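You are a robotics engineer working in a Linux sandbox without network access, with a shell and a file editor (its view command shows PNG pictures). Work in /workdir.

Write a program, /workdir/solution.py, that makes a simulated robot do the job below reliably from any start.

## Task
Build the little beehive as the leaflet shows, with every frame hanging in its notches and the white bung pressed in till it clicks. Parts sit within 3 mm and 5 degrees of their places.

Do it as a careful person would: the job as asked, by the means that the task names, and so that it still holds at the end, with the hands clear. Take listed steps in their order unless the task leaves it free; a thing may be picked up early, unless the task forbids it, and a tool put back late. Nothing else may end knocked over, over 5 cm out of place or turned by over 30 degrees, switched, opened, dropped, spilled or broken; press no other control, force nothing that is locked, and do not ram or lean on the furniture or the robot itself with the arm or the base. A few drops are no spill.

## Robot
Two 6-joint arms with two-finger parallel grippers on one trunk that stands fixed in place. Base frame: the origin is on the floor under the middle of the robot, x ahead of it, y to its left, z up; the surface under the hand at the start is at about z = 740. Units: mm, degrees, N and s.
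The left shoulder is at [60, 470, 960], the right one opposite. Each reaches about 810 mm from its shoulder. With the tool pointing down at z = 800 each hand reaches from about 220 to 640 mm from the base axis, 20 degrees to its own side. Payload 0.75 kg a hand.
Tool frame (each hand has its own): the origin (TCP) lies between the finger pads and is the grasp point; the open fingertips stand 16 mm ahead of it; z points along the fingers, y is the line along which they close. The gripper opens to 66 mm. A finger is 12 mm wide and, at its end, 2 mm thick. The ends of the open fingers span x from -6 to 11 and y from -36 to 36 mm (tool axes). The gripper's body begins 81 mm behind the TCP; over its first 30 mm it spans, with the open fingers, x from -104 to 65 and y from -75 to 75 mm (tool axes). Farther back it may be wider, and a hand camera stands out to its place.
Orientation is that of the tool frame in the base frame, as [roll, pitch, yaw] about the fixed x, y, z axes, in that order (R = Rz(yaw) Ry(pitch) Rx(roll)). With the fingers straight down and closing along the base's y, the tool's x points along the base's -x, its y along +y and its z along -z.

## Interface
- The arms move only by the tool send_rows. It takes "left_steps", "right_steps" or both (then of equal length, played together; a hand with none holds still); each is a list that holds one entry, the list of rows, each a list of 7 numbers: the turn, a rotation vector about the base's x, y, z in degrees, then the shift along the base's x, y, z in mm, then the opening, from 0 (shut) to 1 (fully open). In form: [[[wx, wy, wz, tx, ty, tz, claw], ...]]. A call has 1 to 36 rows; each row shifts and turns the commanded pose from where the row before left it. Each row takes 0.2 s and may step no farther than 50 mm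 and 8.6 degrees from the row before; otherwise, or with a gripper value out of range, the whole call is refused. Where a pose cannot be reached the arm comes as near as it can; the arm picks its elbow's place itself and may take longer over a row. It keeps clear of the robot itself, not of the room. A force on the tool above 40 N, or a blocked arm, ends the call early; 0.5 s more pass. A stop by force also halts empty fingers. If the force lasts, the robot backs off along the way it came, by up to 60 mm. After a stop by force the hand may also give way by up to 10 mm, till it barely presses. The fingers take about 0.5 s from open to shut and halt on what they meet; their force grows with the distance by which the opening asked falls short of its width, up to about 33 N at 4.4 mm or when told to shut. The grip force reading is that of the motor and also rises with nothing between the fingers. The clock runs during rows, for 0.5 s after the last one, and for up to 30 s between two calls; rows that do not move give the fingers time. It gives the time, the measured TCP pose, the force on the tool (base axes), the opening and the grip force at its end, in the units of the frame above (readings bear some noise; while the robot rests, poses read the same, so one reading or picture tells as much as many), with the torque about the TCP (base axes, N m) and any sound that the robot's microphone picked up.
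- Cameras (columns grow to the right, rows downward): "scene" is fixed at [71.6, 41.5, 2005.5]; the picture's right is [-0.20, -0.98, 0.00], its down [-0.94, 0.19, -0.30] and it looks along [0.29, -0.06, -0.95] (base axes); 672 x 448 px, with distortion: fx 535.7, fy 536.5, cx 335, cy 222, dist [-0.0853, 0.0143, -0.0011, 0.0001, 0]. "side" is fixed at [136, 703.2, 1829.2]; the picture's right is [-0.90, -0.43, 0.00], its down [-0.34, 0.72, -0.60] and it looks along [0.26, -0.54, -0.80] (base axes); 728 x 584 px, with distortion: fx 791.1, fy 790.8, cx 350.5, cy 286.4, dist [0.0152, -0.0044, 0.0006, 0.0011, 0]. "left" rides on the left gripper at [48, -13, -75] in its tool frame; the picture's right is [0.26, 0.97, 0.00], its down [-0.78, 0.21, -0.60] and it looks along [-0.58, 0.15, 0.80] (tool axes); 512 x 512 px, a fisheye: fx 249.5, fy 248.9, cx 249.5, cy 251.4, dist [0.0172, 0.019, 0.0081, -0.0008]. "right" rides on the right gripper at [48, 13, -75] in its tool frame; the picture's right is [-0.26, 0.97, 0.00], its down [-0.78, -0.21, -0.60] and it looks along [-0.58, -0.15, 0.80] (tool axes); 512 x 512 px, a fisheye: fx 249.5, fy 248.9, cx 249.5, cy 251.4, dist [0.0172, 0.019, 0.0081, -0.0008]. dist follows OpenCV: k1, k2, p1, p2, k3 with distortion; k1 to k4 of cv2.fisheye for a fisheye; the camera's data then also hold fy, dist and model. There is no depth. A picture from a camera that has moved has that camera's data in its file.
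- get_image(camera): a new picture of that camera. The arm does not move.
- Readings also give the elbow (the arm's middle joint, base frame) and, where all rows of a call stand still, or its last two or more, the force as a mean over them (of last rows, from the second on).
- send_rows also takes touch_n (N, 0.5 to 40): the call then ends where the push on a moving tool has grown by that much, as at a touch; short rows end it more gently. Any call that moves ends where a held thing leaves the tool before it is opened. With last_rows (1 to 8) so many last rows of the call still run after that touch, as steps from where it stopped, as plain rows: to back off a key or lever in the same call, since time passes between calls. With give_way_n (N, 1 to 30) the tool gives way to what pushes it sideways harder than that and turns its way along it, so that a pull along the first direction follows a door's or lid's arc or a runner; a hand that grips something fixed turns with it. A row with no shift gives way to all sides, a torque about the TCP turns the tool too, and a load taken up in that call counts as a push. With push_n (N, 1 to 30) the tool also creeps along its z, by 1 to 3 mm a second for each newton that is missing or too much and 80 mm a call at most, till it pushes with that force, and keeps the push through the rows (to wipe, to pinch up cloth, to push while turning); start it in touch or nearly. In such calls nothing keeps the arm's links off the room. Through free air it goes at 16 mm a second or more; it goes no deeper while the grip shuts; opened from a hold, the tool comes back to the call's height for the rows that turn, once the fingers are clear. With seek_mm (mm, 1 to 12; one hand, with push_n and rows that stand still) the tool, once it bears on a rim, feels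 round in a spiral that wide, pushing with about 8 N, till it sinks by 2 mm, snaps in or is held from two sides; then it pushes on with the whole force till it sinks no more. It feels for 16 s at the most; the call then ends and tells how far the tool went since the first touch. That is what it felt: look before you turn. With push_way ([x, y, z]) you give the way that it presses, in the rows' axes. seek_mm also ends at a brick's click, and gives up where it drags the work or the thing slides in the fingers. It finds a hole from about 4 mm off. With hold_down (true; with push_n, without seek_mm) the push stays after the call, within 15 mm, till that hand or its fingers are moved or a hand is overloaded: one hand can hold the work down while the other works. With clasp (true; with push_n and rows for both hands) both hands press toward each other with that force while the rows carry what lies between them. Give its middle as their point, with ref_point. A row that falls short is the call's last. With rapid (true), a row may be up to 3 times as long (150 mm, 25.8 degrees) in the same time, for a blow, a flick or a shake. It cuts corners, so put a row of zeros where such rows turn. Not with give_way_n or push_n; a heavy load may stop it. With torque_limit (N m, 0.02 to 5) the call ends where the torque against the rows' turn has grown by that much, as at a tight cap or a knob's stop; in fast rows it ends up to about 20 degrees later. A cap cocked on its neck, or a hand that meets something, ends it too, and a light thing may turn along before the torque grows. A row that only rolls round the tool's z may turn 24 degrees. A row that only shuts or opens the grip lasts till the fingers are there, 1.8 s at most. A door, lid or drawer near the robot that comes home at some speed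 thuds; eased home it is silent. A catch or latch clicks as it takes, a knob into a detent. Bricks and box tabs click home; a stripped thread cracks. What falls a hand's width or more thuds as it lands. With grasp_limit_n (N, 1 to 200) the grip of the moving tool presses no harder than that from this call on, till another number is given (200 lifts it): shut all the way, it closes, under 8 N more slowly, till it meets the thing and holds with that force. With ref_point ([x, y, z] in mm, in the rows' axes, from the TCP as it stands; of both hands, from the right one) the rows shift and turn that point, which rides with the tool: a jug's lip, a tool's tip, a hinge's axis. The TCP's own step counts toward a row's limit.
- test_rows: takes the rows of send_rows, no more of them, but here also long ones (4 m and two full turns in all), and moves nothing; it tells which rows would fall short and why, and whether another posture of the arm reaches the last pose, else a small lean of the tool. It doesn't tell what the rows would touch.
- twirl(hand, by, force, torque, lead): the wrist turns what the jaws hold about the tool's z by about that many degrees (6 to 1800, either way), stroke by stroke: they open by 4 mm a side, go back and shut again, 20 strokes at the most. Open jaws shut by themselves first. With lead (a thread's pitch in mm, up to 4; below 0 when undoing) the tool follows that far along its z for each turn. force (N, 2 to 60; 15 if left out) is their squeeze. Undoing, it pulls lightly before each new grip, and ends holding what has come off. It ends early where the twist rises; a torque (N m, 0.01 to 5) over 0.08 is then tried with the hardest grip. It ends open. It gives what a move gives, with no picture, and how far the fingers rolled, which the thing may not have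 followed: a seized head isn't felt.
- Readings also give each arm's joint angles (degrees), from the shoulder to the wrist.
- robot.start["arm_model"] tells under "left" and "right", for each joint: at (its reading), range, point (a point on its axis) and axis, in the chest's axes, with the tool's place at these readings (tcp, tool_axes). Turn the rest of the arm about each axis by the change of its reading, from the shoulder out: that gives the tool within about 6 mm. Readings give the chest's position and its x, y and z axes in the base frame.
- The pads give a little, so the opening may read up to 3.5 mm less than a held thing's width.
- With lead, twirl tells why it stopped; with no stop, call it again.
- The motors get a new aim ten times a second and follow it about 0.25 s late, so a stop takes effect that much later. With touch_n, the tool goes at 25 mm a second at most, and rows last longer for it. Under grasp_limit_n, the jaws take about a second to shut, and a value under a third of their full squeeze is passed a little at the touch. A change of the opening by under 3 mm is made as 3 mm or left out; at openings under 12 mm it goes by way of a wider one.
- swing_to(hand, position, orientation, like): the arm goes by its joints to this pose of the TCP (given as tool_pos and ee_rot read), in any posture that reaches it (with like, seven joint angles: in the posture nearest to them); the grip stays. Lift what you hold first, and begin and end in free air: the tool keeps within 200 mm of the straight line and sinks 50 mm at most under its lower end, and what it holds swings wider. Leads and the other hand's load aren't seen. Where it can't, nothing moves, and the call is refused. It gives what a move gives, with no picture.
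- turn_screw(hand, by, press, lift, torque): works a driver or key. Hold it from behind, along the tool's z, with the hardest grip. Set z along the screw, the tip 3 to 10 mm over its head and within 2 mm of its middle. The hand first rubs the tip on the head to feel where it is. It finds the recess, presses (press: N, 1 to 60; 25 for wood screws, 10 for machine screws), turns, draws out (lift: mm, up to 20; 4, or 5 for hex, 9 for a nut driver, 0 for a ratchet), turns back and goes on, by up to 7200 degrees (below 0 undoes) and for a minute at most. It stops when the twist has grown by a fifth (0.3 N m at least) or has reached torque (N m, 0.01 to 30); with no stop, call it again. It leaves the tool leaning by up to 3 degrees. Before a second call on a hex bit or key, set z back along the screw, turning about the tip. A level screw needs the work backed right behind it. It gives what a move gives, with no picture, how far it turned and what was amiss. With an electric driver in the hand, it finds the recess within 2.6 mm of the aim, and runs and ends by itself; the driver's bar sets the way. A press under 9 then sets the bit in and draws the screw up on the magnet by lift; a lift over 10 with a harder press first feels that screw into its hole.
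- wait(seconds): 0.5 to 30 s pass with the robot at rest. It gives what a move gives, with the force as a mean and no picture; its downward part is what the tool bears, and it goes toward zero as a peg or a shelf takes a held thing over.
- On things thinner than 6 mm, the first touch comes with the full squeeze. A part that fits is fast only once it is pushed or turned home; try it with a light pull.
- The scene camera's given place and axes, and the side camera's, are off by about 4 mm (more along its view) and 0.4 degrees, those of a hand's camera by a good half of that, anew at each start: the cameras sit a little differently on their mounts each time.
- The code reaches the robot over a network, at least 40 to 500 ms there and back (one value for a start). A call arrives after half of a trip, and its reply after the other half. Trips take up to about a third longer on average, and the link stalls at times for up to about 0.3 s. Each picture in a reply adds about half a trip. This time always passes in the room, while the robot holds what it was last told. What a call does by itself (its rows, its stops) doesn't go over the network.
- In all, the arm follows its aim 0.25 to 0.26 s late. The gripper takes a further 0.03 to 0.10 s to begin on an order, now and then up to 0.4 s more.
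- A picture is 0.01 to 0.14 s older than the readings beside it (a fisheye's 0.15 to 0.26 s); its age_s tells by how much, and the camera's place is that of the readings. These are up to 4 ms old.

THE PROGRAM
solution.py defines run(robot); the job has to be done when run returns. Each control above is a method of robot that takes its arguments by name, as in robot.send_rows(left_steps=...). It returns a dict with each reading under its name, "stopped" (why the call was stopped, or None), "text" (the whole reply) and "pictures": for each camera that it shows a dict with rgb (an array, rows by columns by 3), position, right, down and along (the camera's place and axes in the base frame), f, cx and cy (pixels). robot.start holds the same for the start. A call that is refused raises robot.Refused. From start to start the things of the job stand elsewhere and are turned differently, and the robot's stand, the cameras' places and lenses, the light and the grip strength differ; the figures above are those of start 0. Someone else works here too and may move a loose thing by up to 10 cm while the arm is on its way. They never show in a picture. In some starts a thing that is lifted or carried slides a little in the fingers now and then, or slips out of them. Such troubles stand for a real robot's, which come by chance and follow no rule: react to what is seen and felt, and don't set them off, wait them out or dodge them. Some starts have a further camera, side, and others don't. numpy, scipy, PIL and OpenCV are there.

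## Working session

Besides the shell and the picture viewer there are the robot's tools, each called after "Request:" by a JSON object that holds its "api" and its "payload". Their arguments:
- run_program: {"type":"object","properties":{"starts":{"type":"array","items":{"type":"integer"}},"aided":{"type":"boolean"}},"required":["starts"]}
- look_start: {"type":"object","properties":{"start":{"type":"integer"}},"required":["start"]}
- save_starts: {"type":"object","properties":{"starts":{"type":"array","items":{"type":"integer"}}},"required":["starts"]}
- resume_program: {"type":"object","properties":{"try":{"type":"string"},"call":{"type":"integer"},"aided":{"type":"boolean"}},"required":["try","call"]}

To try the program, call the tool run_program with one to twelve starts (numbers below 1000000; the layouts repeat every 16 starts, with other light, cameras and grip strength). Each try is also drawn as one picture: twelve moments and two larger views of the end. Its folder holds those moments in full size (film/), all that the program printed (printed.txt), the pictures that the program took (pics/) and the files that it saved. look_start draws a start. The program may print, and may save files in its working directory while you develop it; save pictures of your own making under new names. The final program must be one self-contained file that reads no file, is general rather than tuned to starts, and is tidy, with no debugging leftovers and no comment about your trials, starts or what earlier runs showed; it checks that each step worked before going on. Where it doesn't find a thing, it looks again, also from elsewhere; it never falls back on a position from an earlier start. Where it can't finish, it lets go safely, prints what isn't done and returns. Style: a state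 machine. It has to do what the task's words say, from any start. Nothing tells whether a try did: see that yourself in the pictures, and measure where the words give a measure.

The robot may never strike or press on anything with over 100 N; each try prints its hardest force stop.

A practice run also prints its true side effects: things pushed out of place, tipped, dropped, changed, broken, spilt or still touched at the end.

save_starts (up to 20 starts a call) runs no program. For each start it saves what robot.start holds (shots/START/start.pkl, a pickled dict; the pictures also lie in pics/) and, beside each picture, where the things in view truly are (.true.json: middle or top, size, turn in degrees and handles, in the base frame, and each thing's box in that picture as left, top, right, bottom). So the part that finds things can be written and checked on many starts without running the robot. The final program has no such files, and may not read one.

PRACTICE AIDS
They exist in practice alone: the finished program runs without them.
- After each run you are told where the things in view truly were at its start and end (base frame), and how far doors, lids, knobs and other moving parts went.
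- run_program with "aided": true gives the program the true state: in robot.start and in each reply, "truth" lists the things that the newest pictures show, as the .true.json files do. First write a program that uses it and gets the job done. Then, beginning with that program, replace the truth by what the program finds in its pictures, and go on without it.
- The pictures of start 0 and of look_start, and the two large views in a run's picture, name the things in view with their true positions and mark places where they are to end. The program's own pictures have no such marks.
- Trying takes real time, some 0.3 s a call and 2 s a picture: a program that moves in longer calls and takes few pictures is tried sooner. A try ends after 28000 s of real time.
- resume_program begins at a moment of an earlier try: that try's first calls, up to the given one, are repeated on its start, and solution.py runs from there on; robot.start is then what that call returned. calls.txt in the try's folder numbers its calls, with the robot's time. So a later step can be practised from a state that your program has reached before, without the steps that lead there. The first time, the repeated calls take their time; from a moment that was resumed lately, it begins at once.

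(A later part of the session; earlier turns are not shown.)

```bash
cd /workdir/runs; sed 's/  */ /g' 009_start4/log.txt | cut -c1-170; tail -2 009_start13/log.txt; grep -h BADF 009*/log.txt
```

```text
1 t2 fingers True [ 0.6 2.6 0.2 -0.1 0.0 0.1]
2 t5 fingers True [ 0.5 -1.8 -1.8 0.0 -0.0 0.1]
3 t5 BADFIND crown board [1.07, 1.03, 0.99, 0.92, 0.91, 0.84] [ 52.3 -72.9 0.0 0.0 0.0 2.8]
3 t5 look scene lea.3 roo.6 rac.7 sid.7 sid.9 end.7 ent.6 cra.9 fra1.0 fra1.0 fra.6 fra.7 exc.9 cro1.0 fee.8 flo.8 blo.9 gat.7 bun.9
4 t5 look side lea.1 roo.8 rac.7 sid.9 sid.9 end.8 ent.2 cra.8 fra.8 fra.9 fra.9 cro.9 fee.7 flo.7 blo.9 gat.6 bun1.0
5 t15 >> {"left joints allow a turn about the tool's z of": [50.0, -290.0]}
6 t15 look left lea.7 roo.6 rac.7 sid.7 sid.8 end.6 ent.6 cra.7 fra.8 fra.9 fra.9 fra.9 exc.8 cro.7 fee.8 flo.7 gat.7
6 t15 [ 1.1 -0.1 0.3 -2.9 -2.3 -1.7] [ 56.3 471.1 959.8]
7 t20 >> {"left joints allow a turn about the tool's z of": [70.0, -270.0]}
8 t20 look left lea.4 roo.6 rac.7 sid.8 sid.9 end.6 ent.7 cra.6 fra.7 fra.6 fra.7 exc.3 cro.8 fee.6 flo.7 gat.0
8 t20 [ 1.1 0.0 -0.3 -2.6 -2.0 -2.0] [ 54.6 470.7 958.9]
9 t25 >> {"left joints allow a turn about the tool's z of": [170.0, -180.0]}
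10 t25 look left lea.3 roo.5 cro.8 fee.5 flo.8 bun.4
10 t25 [ 1.1 -0.6 0.2 -2.8 -2.2 -1.8] [ 56.1 471.4 959.2]
11 t32 >> {"left joints allow a turn about the tool's z of": [170.0, -170.0]}
12 t38 >> {"right joints allow a turn about the tool's z of": [310.0, -30.0]}
13 t38 look right lea.3 roo.8 rac.6 sid.7 sid.4 end.7 ent.1 cra.8 exc.6 cro.9 fee.3 flo.8 blo.8 gat.6
13 t38 [-1.0 0.3 -0.5 2.6 -0.6 -6.5] [ 61.0 -472.0 959.5]
14 t47 >> {"right joints allow a turn about the tool's z of": [60.0, -280.0]}
15 t48 >> {"right joints allow a turn about the tool's z of": [60.0, -280.0]}
16 t48 look right lea.2 roo.5 cro.8 fee.5 flo.8
16 t48 [-1.0 0.8 -0.7 2.5 -1.0 -6.8] [ 60.2 -470.7 961.7]
17 t55 >> {"right joints allow a turn about the tool's z of": [170.0, -170.0]}
17 t55 hive [457.7 -60.1 -95.6] TRUE [451.0, -63.0, 809.0] -96.0 tilt 0
17 t55 drag 0.01 left 10 [-116.4 -62.0 132.1 0.0 170.0 0.0]
18 t65 >> {"left joints allow a turn about the tool's z of": [120.0, -220.0]}
18 t65 pre left miss [-0.9 -0.4 -0.9] [0.3 0.1 0.0] F [-10.3, 11.7, -3.1] w 66.0 0.1 q [-49.6 38.5 57.5 -4.3 80.0 49.9]
19 t65 look left lea.5 roo.8 rac.3 end.1 cro.9 fee.5 flo.8 blo.7 gat.6 bun.4
20 t67 >> {"left joints allow a turn about the tool's z of": [120.0, -220.0]}
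20 t67 near left miss [ 0.3 0.2 -0.6] [ 0.0 -0.0 -0.0] F [1.1, -2.8, 3.5] w 47.0 0.1 q [-49.4 39.0 60.9 -4.6 75.9 50.9]
21 t69 >> {"left joints allow a turn about the tool's z of": [120.0, -220.0]}
21 t69 at left miss [ 1.0 0.2 -0.8] [ 0.1 -0.0 0.2] F [1.2, -2.3, 3.8] w 47.0 0.1 q [-49.4 41.1 64.5 -4.8 70.2 51.5]
22 t70 >> {"left joints allow a turn about the tool's z of": [120.0, -220.0]}
22 t70 settle left miss [-0.2 -0.3 -1.9] [-0.2 0.2 -0.1] F [6.2, -6.2, -3.0] w 47.0 0.2 q [-49.4 41.1 64.8 -5.3 69.9 52.0]
23 t71 >> {"left joints allow a turn about the tool's z of": [120.0, -220.0]}
23 t71 settle left miss [1.2 0.3 0.4] [ 0.1 -0.2 -0.2] F [0.4, 0.9, -5.6] w 47.0 0.0 q [-49.4 41.0 64.4 -4.6 70.3 51.8]
24 t71 look left lea.1 roo.8 rac.1 cro.9 fee.6 flo.9 blo.7 gat.5 bun.3
25 t73 >> {"left joints allow a turn about the tool's z of": [120.0, -220.0]}
25 t73 settle left miss [-0.1 0.6 -1.4] [-0.1 -0.1 0.1] F [11.7, -13.1, -2.4] w 47.0 0.0 q [-49.4 40.8 65.2 -5.0 69.6 51.7]
26 t74 >> {"left joints allow a turn about the tool's z of": [120.0, -220.0]}
26 t74 settle left miss [-0.9 0.0 0.3] [-0.1 0.1 -0.2] F [-5.5, 7.6, 1.2] w 47.0 0.1 q [-49.4 40.8 65.0 -5.2 70.0 52.0]
27 t76 >> {"left joints allow a turn about the tool's z of": [120.0, -220.0]}
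27 t76 shut left miss [-0.6 -0.1 0.4] [-0.1 0.0 -0.2] F [-8.8, 10.3, -0.1] w 23.6 32.5 q [-49.5 40.8 64.9 -5.0 70.1 52.0]
28 t76 look left lea.1 roo.8 cro.9 fee.6 flo.9 blo.7 gat.5 bun.5
28 t76 in hand [-0.3 1.2 0.7 0.4 -0.1 0.3] TRUE [451.0, -63.0, 809.0] -96.0 tilt 0
29 t78 >> {"left joints allow a turn about the tool's z of": [120.0, -220.0]}
29 t78 drag left miss [ 1.0 -1.2 -0.3] [-0.2 -0.1 0.0] F [11.1, -12.9, -2.5] w 23.6 32.8 q [-49.6 35.2 75.2 -4.7 64.7 48.1]
30 t78 look left lea.1 roo.8 rac.7 end.3 cro1.0 fee.2 flo.9 blo.9 gat.7 bun.7
30 t78 in hand [-0.5 0.5 0.2 -0.1 -0.1 0.4] [447.4 -38.5 -91.3] TRUE [442.0, -40.0, 809.0] -91.0 tilt 0
31 t81 >> {"left joints allow a turn about the tool's z of": [130.0, -220.0]}
31 t81 drag left miss [ 1.4 -0.9 -0.6] [ 0.1 -0.1 0.0] F [10.1, -11.9, -3.6] w 23.6 32.5 q [-49.9 30.1 84.1 -4.1 60.6 44.2]
32 t81 look left lea.1 roo.9 rac.8 end.4 cro1.0 flo.9 blo.9 gat.9 bun.9
32 t81 in hand [ 0.2 0.4 0.7 -0.1 -0.3 0.3] [436.4 -14.7 -87.5] TRUE [431.0, -16.0, 809.0] -88.0 tilt 0
33 t83 >> {"left joints allow a turn about the tool's z of": [130.0, -210.0]}
33 t83 drag left miss [ 1.9 -0.8 -1.0] [-0.1 0.1 0.1] F [9.9, -11.3, -3.1] w 23.6 33.7 q [-50.1 25.5 92.1 -4.1 56.9 40.4]
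34 t83 look left lea.0 roo.8 rac.9 end1.0 cra.8 cro.9 flo.9 blo.8 gat.7
34 t83 in hand [ 0.2 0.5 0.9 0.0 -0.2 0.2] [425.0 8.2 -83.7] TRUE [420.0, 7.0, 809.0] -84.0 tilt 0
35 t86 >> {"left joints allow a turn about the tool's z of": [130.0, -210.0]}
36 t88 >> {"left joints allow a turn about the tool's z of": [130.0, -210.0]}
37 t89 >> {"left joints allow a turn about the tool's z of": [130.0, -210.0]}
38 t89 look left lea.3 roo.8 rac.6 sid.5 end.9 cra.7 cro1.0 fee.5 flo.8 blo.8 gat.7
38 t89 hive [424.9 8.5 -83.7] TRUE [420.0, 7.0, 809.0] -84.0 tilt 0
38 t89 wall 0.01 20 [-2.2 0.0 86.5] 0.0
39 t94 >> {"left joints allow a turn about the tool's z of": [90.0, -260.0]}
39 t94 pre left miss [ 0.4 1.1 -0.7] [0.1 0.1 0.2] F [-13.0, 2.8, -1.3] w 65.6 0.0 q [-14.4 34.9 72.8 -18.1 71.0 85.3]
40 t94 look left lea.4 roo.7 rac.9 sid.9 sid.8 end.7 ent.7 cra.6 fra.7 fra.7 exc.5 cro.7 fee.7 flo.6 blo.4 bun.7
41 t96 >> {"left joints allow a turn about the tool's z of": [80.0, -260.0]}
41 t96 near left miss [0.7 0.8 0.1] [ 0.0 -0.2 -0.0] F [2.3, 0.7, 3.1] w 33.6 0.2 q [-14.4 36.4 74.4 -18.6 68.1 86.8]
42 t98 >> {"left joints allow a turn about the tool's z of": [80.0, -260.0]}
42 t98 at left miss [ 0.2 -0.9 -0.3] [-0.2 0.0 0.1] F [2.4, -0.7, 2.8] w 33.6 0.1 q [-14.5 39.7 76.4 -19.8 63.3 88.8]
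43 t98 look left lea.7 roo.5 rac.7 sid.8 sid.8 end.8 ent.2 cra.3 fra.5 fee.6 flo.6 bun.9
44 t100 >> {"left joints allow a turn about the tool's z of": [80.0, -260.0]}
44 t100 settle left miss [ 0.4 -0.2 0.1] [ 0.1 -0.2 -0.0] F [12.6, -3.4, -3.9] w 33.6 0.0 q [-14.5 39.6 76.4 -19.6 63.3 88.9]
45 t101 >> {"left joints allow a turn about the tool's z of": [80.0, -260.0]}
45 t101 shut left miss [0.6 0.3 0.1] [ 0.1 -0.2 -0.1] F [10.7, -3.7, 0.1] w 9.2 33.0 q [-14.4 39.6 76.4 -19.6 63.4 89.0]
46 t101 look left lea1.0 roo.6 rac.6 sid.7 sid.8 end.8 ent.5 cra.6 fra.5 exc.4 fee.8 flo.5 gat.4
46 t101 in hand [ 0.1 -0.6 -0.3 -0.4 -0.3 -0.1]
47 t103 >> {"left joints allow a turn about the tool's z of": [80.0, -260.0]}
48 t103 look left lea1.0 roo.5 rac.7 sid.9 sid1.0 end.7 ent.7 cra.6 fra.7 fra.7 exc.5 fee.7 flo.7 blo.6 gat.7
48 t103 in hand [ 0.1 -0.4 -0.8 -0.3 -0.2 0.0] 9.2 [0.1, -0.2, -6.9]
49 t108 >> {"left joints allow a turn about the tool's z of": [140.0, -200.0]}
50 t108 look left lea.3 roo.2 sid.8 fee.5 flo.8 blo.9 bun1.0
50 t108 in hand [-0.2 -0.3 -3.5 0.0 -0.0 -0.1]
51 t116 >> {"right joints allow a turn about the tool's z of": [60.0, -280.0]}
52 t116 look right lea.4 roo.7 rac.6 sid.7 end.7 ent.4 cra.7 fra.6 fra.8 fra.8 fra.6 exc.5 cro.5 fee.5 flo.8 blo.8 gat.7 bun.8
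52 t116 hover pred [-0.8 -0.1 14.1 0.1 0.4 -0.3] F [1.5, -1.2, 2.9]
53 t116 look left lea.2 roo.3 sid.8 fee.5 flo.9 blo.9 bun1.0
54 t116 look right lea.5 roo.7 rac.6 sid.7 end.7 ent.4 cra.7 fra.6 fra.8 fra.8 fra.7 exc.5 cro.7 fee.5 flo.8 blo.8 gat.7 bun.8
54 t116 hover seen [-0.8 -0.2 13.8 0.0 0.4 -0.3] hand [-0.1 -0.3 -3.5 0.0 -0.1 -0.1] [424.9 8.3 -83.7] TRUE in hive [ -0.4 -62.4 151.0] yaw -0 tilt 1
55 t119 >> {"left joints allow a turn about the tool's z of": [140.0, -210.0]}
55 t119 servo [-1.0 2.7 1.1 -0.6 0.4 0.0]
56 t120 >> {"left joints allow a turn about the tool's z of": [140.0, -200.0]}
56 t120 servo [-0.5 1.9 0.9 -0.6 0.1 0.0]
57 t121 >> {"left joints allow a turn about the tool's z of": [140.0, -200.0]}
57 t121 servo [-0.6 1.7 0.6 -0.2 0.4 0.0]
57 t121 over pred [-0.6 1.7 0.6 -0.2 0.4 0.0] F [5.3, -6.4, -4.2]
58 t121 look left lea.4 sid.9 fee.6 flo.8 blo.9 bun1.0
59 t121 look right lea.5 roo.7 rac.6 sid.8 end.6 ent.4 cra.8 fra.6 fra.8 fra.8 fra.7 exc.5 cro.8 fee.5 flo.8 blo.8 gat.7
59 t121 over seen [-0.4 1.3 0.8 -0.3 0.2 -0.2] hand [ 0.1 -0.3 -3.7 -0.0 -0.2 -0.3] [424.9 8.4 -83.7] TRUE in hive [ -0.2 -60.4 138.0] yaw -0 tilt 1
60 t124 >> {"left joints allow a turn about the tool's z of": [140.0, -210.0]}
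60 t124 DOWN pred [ 0.4 1.4 -4.0 -0.4 0.1 -0.3] F [0.9, -1.9, 3.3]
61 t124 look left lea.4 sid.9 fee.6 flo.9 blo.8 bun.9
62 t124 look right lea.5 roo.7 rac.6 sid.7 end.7 ent.3 cra.7 fra.6 fra.8 fra.8 fra.7 exc.5 cro.8 fee.5 flo.9 blo.7 gat.7
62 t124 DOWN seen [ 0.4 0.8 -4.3 -0.5 0.2 -0.2] hand [-0.0 -0.3 -3.9 -0.1 -0.1 -0.3] [425.0 8.3 -83.7] TRUE in hive [ -0.3 -61.4 133.0] yaw -0 tilt 1
63 t126 >> {"left joints allow a turn about the tool's z of": [140.0, -200.0]}
63 t126 servo [-2.3 -2.4 -1.2 -0.8 0.6 -0.3]
64 t128 >> {"left joints allow a turn about the tool's z of": [140.0, -200.0]}
64 t128 servo [-0.9 -2.3 1.8 -0.5 0.2 0.2]
65 t129 >> {"left joints allow a turn about the tool's z of": [140.0, -200.0]}
65 t129 servo [-0.5 -1.1 2.7 0.1 0.2 0.0]
65 t129 over pred [-0.5 -1.1 2.7 0.1 0.2 0.0] F [7.2, -10.2, -2.0]
66 t129 look left lea.4 roo.5 sid.9 fee.6 flo.9 blo.9 bun1.0
67 t129 look right lea.5 roo.7 rac.6 sid.8 end.7 ent.3 cra.7 fra.7 fra.8 fra.8 fra.7 exc.5 cro.8 fee.5 flo.8 blo.8 gat.7
67 t129 over seen [ 0.7 0.1 3.0 0.5 -0.2 0.1] hand [ 0.5 0.2 -3.9 0.3 -0.5 -0.4] [424.4 8.6 -84.0] TRUE in hive [ 0.6 -62.5 140.0] yaw -0 tilt 1
68 t132 >> {"left joints allow a turn about the tool's z of": [140.0, -200.0]}
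68 t132 DOWN pred [ 1.0 -0.2 -1.8 -0.0 -0.2 -0.0] F [1.1, -2.3, 3.0]
69 t132 look left lea.4 sid.9 fee.6 flo.8 blo.9 bun.9
70 t132 look right lea.5 roo.7 rac.6 sid.8 end.7 ent.3 cra.7 fra.6 fra.8 fra.8 fra.7 exc.5 cro.8 fee.5 flo.8 blo.8 gat.7
70 t132 DOWN seen [ 1.2 -0.3 -2.1 -0.2 -0.3 -0.1] hand [ 0.7 0.2 -4.0 0.3 -0.5 -0.4] [424.3 8.6 -84.0] TRUE in hive [ 0.6 -62.5 135.0] yaw -0 tilt 0
71 t134 >> {"left joints allow a turn about the tool's z of": [140.0, -200.0]}
71 t134 servo [ 3.1 -0.1 4.7 0.5 -0.3 -0.1]
72 t135 >> {"left joints allow a turn about the tool's z of": [140.0, -200.0]}
72 t135 servo [ 3.4 0.2 5.1 0.4 -0.3 0.1]
73 t136 >> {"left joints allow a turn about the tool's z of": [140.0, -200.0]}
73 t136 servo [ 2.3 -0.2 1.5 -0.1 -0.0 0.2]
73 t136 over pred [ 2.3 -0.2 1.5 -0.1 -0.0 0.2] F [-3.5, 4.2, 0.8]
74 t136 look left lea.4 roo.7 sid.9 fee.6 flo.8 blo.9 bun1.0
75 t136 look right lea.5 roo.7 rac.6 sid.8 end.6 ent.4 cra.7 fra.6 fra.8 fra.8 fra.6 exc.5 cro.9 fee.5 flo.8 blo.8 gat.7
75 t136 over seen [ 2.4 -0.4 1.4 -0.2 -0.0 0.2] hand [ 0.6 0.1 -4.0 0.3 -0.5 -0.4] [424.3 8.6 -84.0] TRUE in hive [ 2.6 -62.7 139.0] yaw -0 tilt 0
76 t139 >> {"left joints allow a turn about the tool's z of": [140.0, -200.0]}
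76 t139 DOWN pred [ 1.7 1.3 -2.9 -0.3 -0.0 -0.0] F [1.7, -1.5, 8.1]
77 t139 look left lea.3 roo.7 sid.9 fee.6 flo.9 blo.9 bun1.0
78 t139 look right lea.5 roo.7 rac.6 sid.8 end.7 ent.4 cra.7 fra.7 fra.8 fra.8 fra.7 exc.5 cro.7 fee.5 flo.8 blo.8 gat.7
78 t139 DOWN seen [ 2.4 0.4 -2.8 -0.8 -0.7 -0.2] hand [ 1.3 -0.5 -3.9 -0.2 -1.2 -0.5] [424.4 8.4 -84.0] TRUE in hive [ 0.8 -60.5 134.0] yaw -0 tilt 1
79 t141 >> {"left joints allow a turn about the tool's z of": [140.0, -200.0]}
79 t141 servo [-0.3 0.7 1.7 -0.1 -0.0 -0.2]
80 t142 >> {"left joints allow a turn about the tool's z of": [140.0, -200.0]}
80 t142 servo [ 0.6 0.4 3.5 0.1 -0.1 -0.2]
81 t143 >> {"left joints allow a turn about the tool's z of": [140.0, -200.0]}
81 t143 servo [ 0.5 0.2 3.7 0.0 -0.1 0.2]
81 t143 over pred [ 0.5 0.2 3.7 0.0 -0.1 0.2] F [10.7, -12.4, -0.2]
82 t143 look left lea.3 roo.4 sid.9 fee.6 flo.8 blo.9 bun1.0
83 t143 look right lea.3 roo.7 rac.6 sid.8 end.7 ent.4 cra.7 fra.6 fra.8 fra.8 fra.6 exc.5 cro.7 fee.5 flo.8 blo.8 gat.7
83 t143 over seen [ 1.2 -0.0 4.2 -0.2 -0.7 0.2] hand [ 2.0 -0.8 -3.7 -0.4 -1.8 -0.5] [424.1 8.4 -84.0] TRUE in hive [ 1.6 -62.6 141.0] yaw -0 tilt 0
84 t146 >> {"left joints allow a turn about the tool's z of": [140.0, -200.0]}
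84 t146 DOWN pred [-0.3 0.4 -4.7 0.2 -0.0 -0.2] F [1.4, -0.5, 2.3]
85 t146 look left lea.4 roo.6 sid.9 fee.6 flo.8 blo.8 bun1.0
86 t146 look right lea.4 roo.7 rac.6 sid.8 end.6 ent.3 cra.7 fra.6 fra.8 fra.8 fra.7 exc.5 cro.7 fee.5 flo.8 blo.8 gat.7
86 t146 DOWN seen [-0.1 0.2 -4.9 0.2 -0.1 -0.3] hand [ 2.3 -0.7 -3.9 -0.4 -1.8 -0.5] [424.2 8.4 -84.0] TRUE in hive [ -0.4 -62.4 133.0] yaw -0 tilt 0
87 t149 >> {"left joints allow a turn about the tool's z of": [140.0, -200.0]}
87 t149 z90 pred [ 0.3 0.6 -35.5 0.3 -0.1 0.0] F [0.0, -2.2, 2.7]
88 t149 look left lea.4 roo.8 sid.9 fee.7 flo.8 blo.8 bun1.0
89 t149 look right lea.5 roo.7 sid.8 ent.4 cra.7 fra.6 fra.8 fra.8 fra.7 exc.5 cro.8 fee.5 flo.8 blo.8 gat.7
89 t149 z90 seen [ 0.5 0.2 -35.4 0.2 -0.0 -0.1] hand [ 2.3 -0.6 -3.9 -0.3 -1.8 -0.5] [424.2 8.6 -83.9] TRUE in hive [ 0.6 -62.5 102.0] yaw -0 tilt 0
90 t152 >> {"left joints allow a turn about the tool's z of": [140.0, -210.0]}
90 t152 z50 pred [ 0.5 0.9 -76.1 0.2 -0.1 -0.1] F [0.9, -1.7, 2.7]
91 t152 look left lea.1 roo.9 sid.9 fee.8 flo.8 blo.7 bun.6
92 t152 look right lea.4 roo.7 sid.7 sid.8 end.7 ent.4 cra.7 fra.7 fra.8 fra.8 fra.7 exc.5 cro.8 fee.6 flo.8 blo.8 gat.7
92 t152 z50 seen [ 0.4 0.4 -76.1 0.1 0.0 0.1] hand [ 2.2 -0.6 -3.8 -0.3 -1.7 -0.4] [424.3 8.7 -83.9] TRUE in hive [ 0.6 -62.5 61.0] yaw -0 tilt 0
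93 t156 >> {"left joints allow a turn about the tool's z of": [140.0, -210.0]}
93 t156 z1 pred [ -0.1 0.8 -125.1 0.1 0.0 0.1] F [0.7, -1.5, 2.9]
94 t156 look left lea.2 roo.9 sid.8 fee.8 flo.9 blo.8
95 t156 look right lea.5 roo.8 sid.6 ent.4 cra.8 fra.7 fra.8 fra.8 fra.7 exc.5 cro.8 fee.6 flo.8 blo.8 gat.8 bun.7
95 t156 z1 seen [ -0.5 0.3 -125.1 0.1 0.1 0.1] hand [ 2.1 -0.4 -3.7 -0.2 -1.7 -0.4] [424.6 8.7 -83.9] TRUE in hive [ -0.4 -62.4 12.0] yaw -0 tilt 0
96 t159 >> {"left joints allow a turn about the tool's z of": [140.0, -210.0]}
97 t160 >> {"left joints allow a turn about the tool's z of": [140.0, -210.0]}
97 t160 end pred [ 0.0 -0.0 -126.0 0.0 0.0 0.0] F [0.5, -0.2, -6.1]
98 t160 look left lea.1 roo.9 sid.7 fee.8 flo.8 blo.8 bun.8
99 t160 look right lea.4 roo.8 rac.5 sid.7 sid.7 end.7 ent.5 cra.7 fra.6 fra.8 fra.8 fra.7 exc.5 cro.8 fee.5 flo.8 blo.8 gat.7 bun.8
99 t160 end seen [ 0.2 0.0 -126.8 -0.2 -0.1 0.0] hand [ 1.4 -62.0 76.0 0.0 159.9 0.3] [424.3 8.6 -83.9] TRUE in hive [ -0.4 -62.4 12.0] yaw -0 tilt 0
99 t160 END cpu 20.13
93 t128 end seen [   0.0    0.0 -126.0    0.0    0.0    0.0] hand [  2.7 -62.0  73.4   0.0 170.0   0.0] [444.2  56.5 -84.1] TRUE in hive [ 14.8 -61.0  68.0] yaw -1 tilt 47
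93 t128 END cpu 20.19
3 t5 BADFIND crown board [1.07, 1.03, 0.99, 0.92, 0.91, 0.84] [ 52.3 -72.9   0.0   0.0   0.0   2.8]
3 t5 BADFIND crown board [1.05, 1.01, 0.94, 0.84, 0.83, 0.8] [-660.9    9.6    0.0    0.0    0.0   -0.8]
3 t5 BADFIND crown board [1.03, 1.0, 0.99, 0.97, 0.91, 0.87] [-687.5  -21.0    0.0    0.0    0.0   23.5]
3 t5 BADFIND bung [1.53, 1.46, 1.43, 1.42, 1.38, 1.31] [392.6 486.5   0.0   0.0   0.0   0.0]
```

```bash
cd /workdir; ls; ls src dev runs; wc -l src/* dev/*; cat dev/build.sh; cat src/a_base.py src/b_kit.py
```

```text
__pycache__
dev
pics
runs
shots
solution.py
src
start0
dev:
a.png
b.png
b1.py
b2.py
ba.pkl
build.sh
c1.py
d1.py
e1.py
e2.py
e3.py
e4.py
e5.py
e6.py
f1.py
f2.py
fit0.py
g1.py
g2.py
g3.py
geo0.py
hull.npy
k1.py
k2.py
kin.py
m0.png
m1.png
m2.py
mod0.py
mont.py
mot0.py
ov.py
p1.py
p2.py
params.json
plot.py
slice.py
sm.py
sol.py
t1.py
t2.py
t3.py
t4.py
t5.py
tab.py
tail.py
zoom.py

runs:
002_start1
004_start3
005_start3
006_start3
006_start9
007_start13
007_start15
007_start39
007_start4
008_start4
009_start13
009_start4
009_start6
009_start9

src:
a_base.py
b_kit.py
c_belief.py
d_sight.py
e_find.py
f_arm.py
g_grips.py
h_plan.py
i_bench.py
      83 src/a_base.py
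     186 src/b_kit.py
     134 src/c_belief.py
     274 src/d_sight.py
     104 src/e_find.py
     177 src/f_arm.py
      93 src/g_grips.py
     112 src/h_plan.py
     145 src/i_bench.py
    2509 dev/a.png
    9057 dev/b.png
      16 dev/b1.py
      41 dev/b2.py
     734 dev/ba.pkl
       3 dev/build.sh
      16 dev/c1.py
      28 dev/d1.py
      17 dev/e1.py
      12 dev/e2.py
      24 dev/e3.py
      30 dev/e4.py
       8 dev/e5.py
      45 dev/e6.py
      19 dev/f1.py
       7 dev/f2.py
     109 dev/fit0.py
      28 dev/g1.py
      17 dev/g2.py
      40 dev/g3.py
      33 dev/geo0.py
       1 dev/hull.npy
      21 dev/k1.py
      22 dev/k2.py
      37 dev/kin.py
   12302 dev/m0.png
   13198 dev/m1.png
       3 dev/m2.py
      42 dev/mod0.py
      11 dev/mont.py
      38 dev/mot0.py
       9 dev/ov.py
       8 dev/p1.py
      37 dev/p2.py
       0 dev/params.json
      20 dev/plot.py
      29 dev/slice.py
      10 dev/sm.py
    1308 dev/sol.py
      12 dev/t1.py
      15 dev/t2.py
      14 dev/t3.py
      12 dev/t4.py
      29 dev/t5.py
      15 dev/tab.py
      46 dev/tail.py
      11 dev/zoom.py
   41351 total
#!/bin/bash
# build.sh [tail files...]
cd /workdir; cat src/?_*.py > dev/sol.py; cat dev/sol.py "$@" > solution.py; python3 -m py_compile solution.py
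"""Builds the little beehive with two arms, in the order of its leaflet.

Pictures are matched against box models of the kit. One Kalman filter holds where every part is and how far the
arms and cameras are from their readings. The hive is slid over the table to where an arm can reach the next seat,
each part is steered into its seat by sight, and it is checked there before the next one is taken.
Units: mm, degrees, N.
"""
import functools
import itertools

import cv2
import numpy as np
from scipy import ndimage, sparse
from scipy.sparse import csgraph
from scipy.spatial.transform import Rotation

norm = np.linalg.norm


# ---------------------------------------------------------------------------------------------------- geometry

def pose(shift=(0, 0, 0), turn=(0, 0, 0)):
    """The 4 x 4 pose with this position and this rotation vector."""
    T = np.eye(4)
    T[:3, :3] = cv2.Rodrigues(np.radians(np.array(turn, float)))[0]
    T[:3, 3] = shift
    return T


def at(x=0, y=0, z=0, yaw=0):
    return pose((x, y, z), (0, 0, yaw))


def turned(x=0, y=0, z=0):
    return pose(turn=(x, y, z))


def inverse(T):
    back = np.eye(4)
    back[:3, :3] = T[:3, :3].T
    back[:3, 3] = -T[:3, 3] @ T[:3, :3]
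    return back


def apply(T, points):
    return np.asarray(points, float) @ T[:3, :3].T + T[:3, 3]


def turn_of(T):
    return np.degrees(Rotation.from_matrix(T[:3, :3]).as_rotvec())


def yaw_of(T):
    return np.degrees(np.arctan2(T[1, 0], T[0, 0]))


def wrap(angle):
    return (angle + 180) % 360 - 180


def unit(v):
    return v / (norm(v, axis=-1, keepdims=True) + 1e-12)


def between(A, B, part):
    """The pose that lies this part of the way from A to B."""
    step = inverse(A) @ B
    return A @ pose(part * step[:3, 3], part * turn_of(step))


def apart(A, B):
    """Distance and angle between two poses."""
    step = inverse(A) @ B
    return norm(step[:3, 3]), norm(turn_of(step))


def adjoint(T):
    """Takes a small shift and turn in the axes of T to the same motion in the outer axes."""
    x, y, z = np.radians(T[:3, 3])
    A = np.zeros((6, 6))
    A[:3, :3] = A[3:, 3:] = T[:3, :3]
    A[:3, 3:] = np.array([[0, -z, y], [z, 0, -x], [-y, x, 0]]) @ T[:3, :3]
    return A


# ---------------------------------------------------------------------------------------------------- the kit

TABLE_Z = 740.0

# Colours from shade to full light, in a picture that is balanced on the table's middle colour.
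PALETTE = {
    'table': ((140, 108, 75), (200, 165, 120), (222, 193, 150)),
    'pine': ((160, 127, 90), (213, 182, 137), (230, 203, 160)),
    'lime': ((130, 100, 65), (223, 194, 152), (255, 235, 200)),
    'cedar': ((77, 44, 25), (154, 102, 67), (210, 158, 118)),
    'walnut': ((46, 28, 16), (95, 64, 45), (160, 118, 92)),
    'wax': ((43, 26, 4), (100, 72, 22), (212, 177, 69)),
    'yellow': ((150, 115, 30), (222, 190, 67), (252, 228, 102)),
    'orange': ((70, 20, 4), (177, 88, 31), (248, 165, 85)),
    'red': ((86, 19, 11), (184, 58, 49), (225, 110, 103)),
    'green': ((25, 40, 14), (55, 105, 52), (105, 178, 110)),
    'bottle': ((30, 48, 31), (46, 72, 50), (72, 104, 78)),
    'blue': ((36, 60, 90), (61, 104, 152), (112, 166, 220)),
    'white': ((120, 113, 100), (197, 191, 179), (270, 272, 265)),
    'zinc': ((160, 163, 165), (195, 201, 207), (221, 228, 236)),
    'steel': ((70, 55, 35), (125, 110, 80), (200, 190, 170)),
    'robot': ((10, 10, 10), (40, 40, 40), (80, 80, 82)),
}
MATERIALS = list(PALETTE)
BACKGROUND = len(MATERIALS)

FRAME_NOTCHES = (24, -10, -44, -78)
EXCLUDER_NOTCH = 48
FLOOR_TOP, WALL_TOP, POST_TOP = 12, 112, 138


def box(material, x, y, z, mirror='', round_=False):
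    """A box (or upright cylinder) and its mirror images. Each span is (from, to) or a half width."""
    boxes = [np.array([(-v, v) if np.isscalar(v) else sorted(v) for v in (x, y, z)], float)]
    for axis in map('xy'.index, mirror):
        boxes += [np.where(np.arange(3)[:, None] == axis, -b[:, ::-1], b) for b in boxes]
    return [(MATERIALS.index(material) if material else BACKGROUND, b, round_) for b in boxes]


def side_wall():
    notches = [(x, 9.9) for x in FRAME_NOTCHES] + [(EXCLUDER_NOTCH, 4.9)]
    ends = sorted([-100.4, 100.4] + [x + side * half for x, half in notches for side in (-1, 1)])
    return [box('white', 100.4, 5, (0, 92))] + [box('white', ends[i:i + 2], 5, (92, 100)) for i in range(0, 12, 2)]


def wall_rack():
    def rails(x, y, mirror=''):
        return [box('walnut', x, (y + side * 5.8, y + side * 11.9), (8, 19.6), mirror) for side in (-1, 1)]
    return [box('walnut', 124, 74.3, (0, 8)), *rails(124, 0), *rails(124, 52),
            *rails((16, 31), -52, 'x'), *rails((105, 120), -52, 'x')]


POST = (FLOOR_TOP, POST_TOP)
MODELS = {
    'floor': [box('pine', (-158.8, 118.7), 73.7, (0, FLOOR_TOP)),
              box('cedar', (95.3, 118.7), (67.6, 73.7), POST, 'xy'),
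              box('cedar', (112.6, 118.7), (50.3, 67.6), POST, 'xy'),
              box('cedar', (101.4, 112.6), (56.4, 67.6), POST, 'xy'),
              box('cedar', (95.3, 101.4), (50.3, 56.4), POST, 'xy'),
              box('yellow', (-157, -123.3), 50, (FLOOR_TOP, FLOOR_TOP + 0.3))],
    'side wall': side_wall(),
    'end wall': [box('blue', 56, 5, (0, 100))],
    'entrance wall': [box('yellow', 56, 5, (21, 100)), box('yellow', (15.8, 56), 5, (0, 21), 'x'),
                      box('steel', (20.7, 24.5), (-10.5, -5), (0, 36), 'x'),
                      box('steel', (15.7, 24.5), (-12.5, -10.5), (0, 36), 'x')],
    'gate': [box('red', 19.8, 2, (0, 52)), box('red', 12, (-21, -2), (40.2, 51.5))],
    'feeder': [box('orange', (14.2, 16.8), 54, (0, 84), 'x'), box('orange', 14.2, (51.4, 54), (0, 84), 'y'),
               box('orange', 14.2, 6.2, (68, 84)), box('orange', 14.2, 51.4, (0, 3))],
    'excluder': [box('green', 4, 67, (-8, 0)), box('green', 1.2, 54.7, (-98, -8))],
    'frame': [box('lime', 9.1, 67, (-8, 0)), box('lime', 7.7, (46, 52.6), (-85, -8), 'y'),
              box('lime', 4.7, 46, (-85, -78.5)), box('wax', 1.5, 46, (-78.5, -8))],
    'crown board': [box('walnut', 112, 49, (0, 5.8)), box('walnut', 94, (49, 67), (0, 5.8), 'y'),
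                    box('lime', 29.8, 7.9, (5.8, 21.6)), box(None, (65, 87), 11, (5, 5.85), round_=True)],
    'bung': [box('white', 15, 15, (8, 19.6), round_=True), box('white', 10, 10, (0, 8), round_=True)],
    'roof': [box('bottle', (121, 127.4), 82.5, (0, 26), 'x'), box('bottle', 121, (76, 82.5), (0, 26), 'y'),
             box('zinc', 127.4, 82.5, (26, 37)), box('cedar', 44, 8.4, (37, 55))],
    'rack': wall_rack(),
    'cradle': [box('walnut', 114.5, 66.7, (0, 7.5)), box('walnut', 114.5, (57.3, 66.7), (86.2, 102), 'y'),
               box('walnut', (100, 114.5), (57.3, 66.7), (7.5, 86.2), 'xy')],
    'block': [box('walnut', 57.4, 30, (0, 2.5)), box('walnut', (2.5, 57.4), 30, (2.5, 18)),
              box('walnut', (-57.4, 2.5), (2.6, 11.6), (2.5, 25.8), 'y')],
    'leaflet': [box('white', (0, 297), 205, (-2, 0))],
}


class Shape:
    """A union of boxes and upright cylinders, with sample points on its edges and faces."""
    EDGE_STEP = 2.5

    def __init__(self, groups):
        materials, spans, rounds = zip(*itertools.chain(*groups))
        self.material, self.round = np.array(materials), np.array(rounds)
        self.low, self.high = np.array(spans).transpose(2, 0, 1)
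        self.middle, self.half = (self.low + self.high) / 2, (self.high - self.low) / 2
        self.bounds = np.array([self.low.min(0), self.high.max(0)])
        self.corners = np.array(list(itertools.product(*self.bounds.T)))
        self.edge, self.tangent = self.sample_edges()
        self.rank = np.arange(len(self.edge)) * 0.618034 % 1

    def sample_edges(self):
        points, tangents = [], []
        for middle, half, is_round in zip(self.middle, self.half, self.round):
            if is_round:
                a = np.linspace(0, 2 * np.pi, 36, endpoint=False)
                for end in (-1, 1):
                    points.append(middle + half * np.c_[np.cos(a), np.sin(a), np.full(36, end)])
                    tangents.append(np.c_[-np.sin(a), np.cos(a), np.zeros(36)])
                continue
            for axis, u, v in itertools.product(range(3), (-1, 1), (-1, 1)):
                n = round(2 * half[axis] / self.EDGE_STEP)
                line = np.c_[np.linspace(-1, 1, 2 * n + 1)[1::2], np.full(n, u), np.full(n, v)]
                points.append(middle + half * np.roll(line, axis, 1))
                tangents.append(np.tile(np.eye(3)[axis], (n, 1)))
        points, tangents = np.vstack(points), np.vstack(tangents)
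        u = np.cross(tangents, np.where(abs(tangents[:, 2:]) > 0.5, [1, 0, 0], [0, 0, 1]))
        v = np.cross(tangents, u)
        around = [self.material_at(points + 0.2 * (i * u + j * v)) for i, j in ((1, 1), (1, -1), (-1, -1), (-1, 1))]
        a, b, c, d = around
        real = ~((a == b) & (c == d) | (a == d) & (b == c)) & (np.min(around, 0) < 0)
        return points[real], tangents[real]

    def distances(self, points):
        """Signed distance of each point from each solid."""
        out = abs(points[:, None] - self.middle)
        out[:, self.round, 0] = norm(out[:, self.round, :2], axis=2)
        out[:, self.round, 1] = 0
        out -= self.half
        return norm(np.maximum(out, 0), axis=2) + np.minimum(out.max(2), 0)

    def material_at(self, points):
        inside = self.distances(points)[:, ::-1] < 0
        return np.where(inside.any(1), self.material[::-1][inside.argmax(1)], -1)

    def cast(self, origin, rays):
        """The rays that pass the bounds: their indices, depths, and the materials and face axes that they hit."""
        def slabs(scale, low, high):
            near, far = 0, np.inf
            for axis in range(3):
                a, b = low[:, axis, None] * scale[axis], high[:, axis, None] * scale[axis]
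                near, far = np.maximum(near, np.minimum(a, b)), np.minimum(far, np.maximum(a, b))
            return near, far

        scale = np.ascontiguousarray(1 / (rays.T + 1e-12), np.float32)
        low, high = np.float32(self.low - origin), np.float32(self.high - origin)
        index = np.flatnonzero(np.less(*slabs(scale, low.min(0)[None], high.max(0)[None])))
        scale = scale.take(index, 1)
        near, far = slabs(scale, low, high)
        for i in np.flatnonzero(self.round):
            flat, off = rays[index, :2], (origin - self.middle[i])[:2]
            a, b = (flat * flat).sum(1) + 1e-12, flat @ off
            root = np.sqrt(np.maximum(b * b - a * (off @ off - self.half[i, 0] ** 2), 0))
            near[i], far[i] = np.maximum(near[i], (-b - root) / a), np.minimum(far[i], (root - b) / a)
        near[near >= far] = np.inf
        solid = near.argmin(0)
        face = np.minimum(low[solid] * scale.T, high[solid] * scale.T).argmax(1)
        return index, near.min(0), self.material[solid], face


@functools.lru_cache(None)
def shape_of(kind):
    return Shape(MODELS[kind])


def cast(rays, placed):
    """Depth, body number, material and face that rays from the origin hit among (shape, pose) pairs."""
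    depth = np.full(len(rays), np.inf)
    body, material, face = (np.full(len(rays), v) for v in (-1, BACKGROUND, -1))
    for number, (shape, T) in enumerate(placed):
        index, d, m, f = shape.cast(inverse(T)[:3, 3], rays @ T[:3, :3])
        nearer = d < depth[index]
        index = index[nearer]
        depth[index], body[index], material[index], face[index] = d[nearer], number, m[nearer], f[nearer]
    return depth, body, material, face


def clearance(points, placed, limit=30.0):
    """The least distance, up to the limit, of points from (shape, pose) pairs; below zero inside one."""
    for shape, T in placed:
        local = (points - T[:3, 3]) @ T[:3, :3]
        reach = max(limit, 0)
        local = local[((local > shape.bounds[0] - reach) & (local < shape.bounds[1] + reach)).all(1)]
        if len(local):
            limit = min(limit, shape.distances(local).min())
    return limit
```

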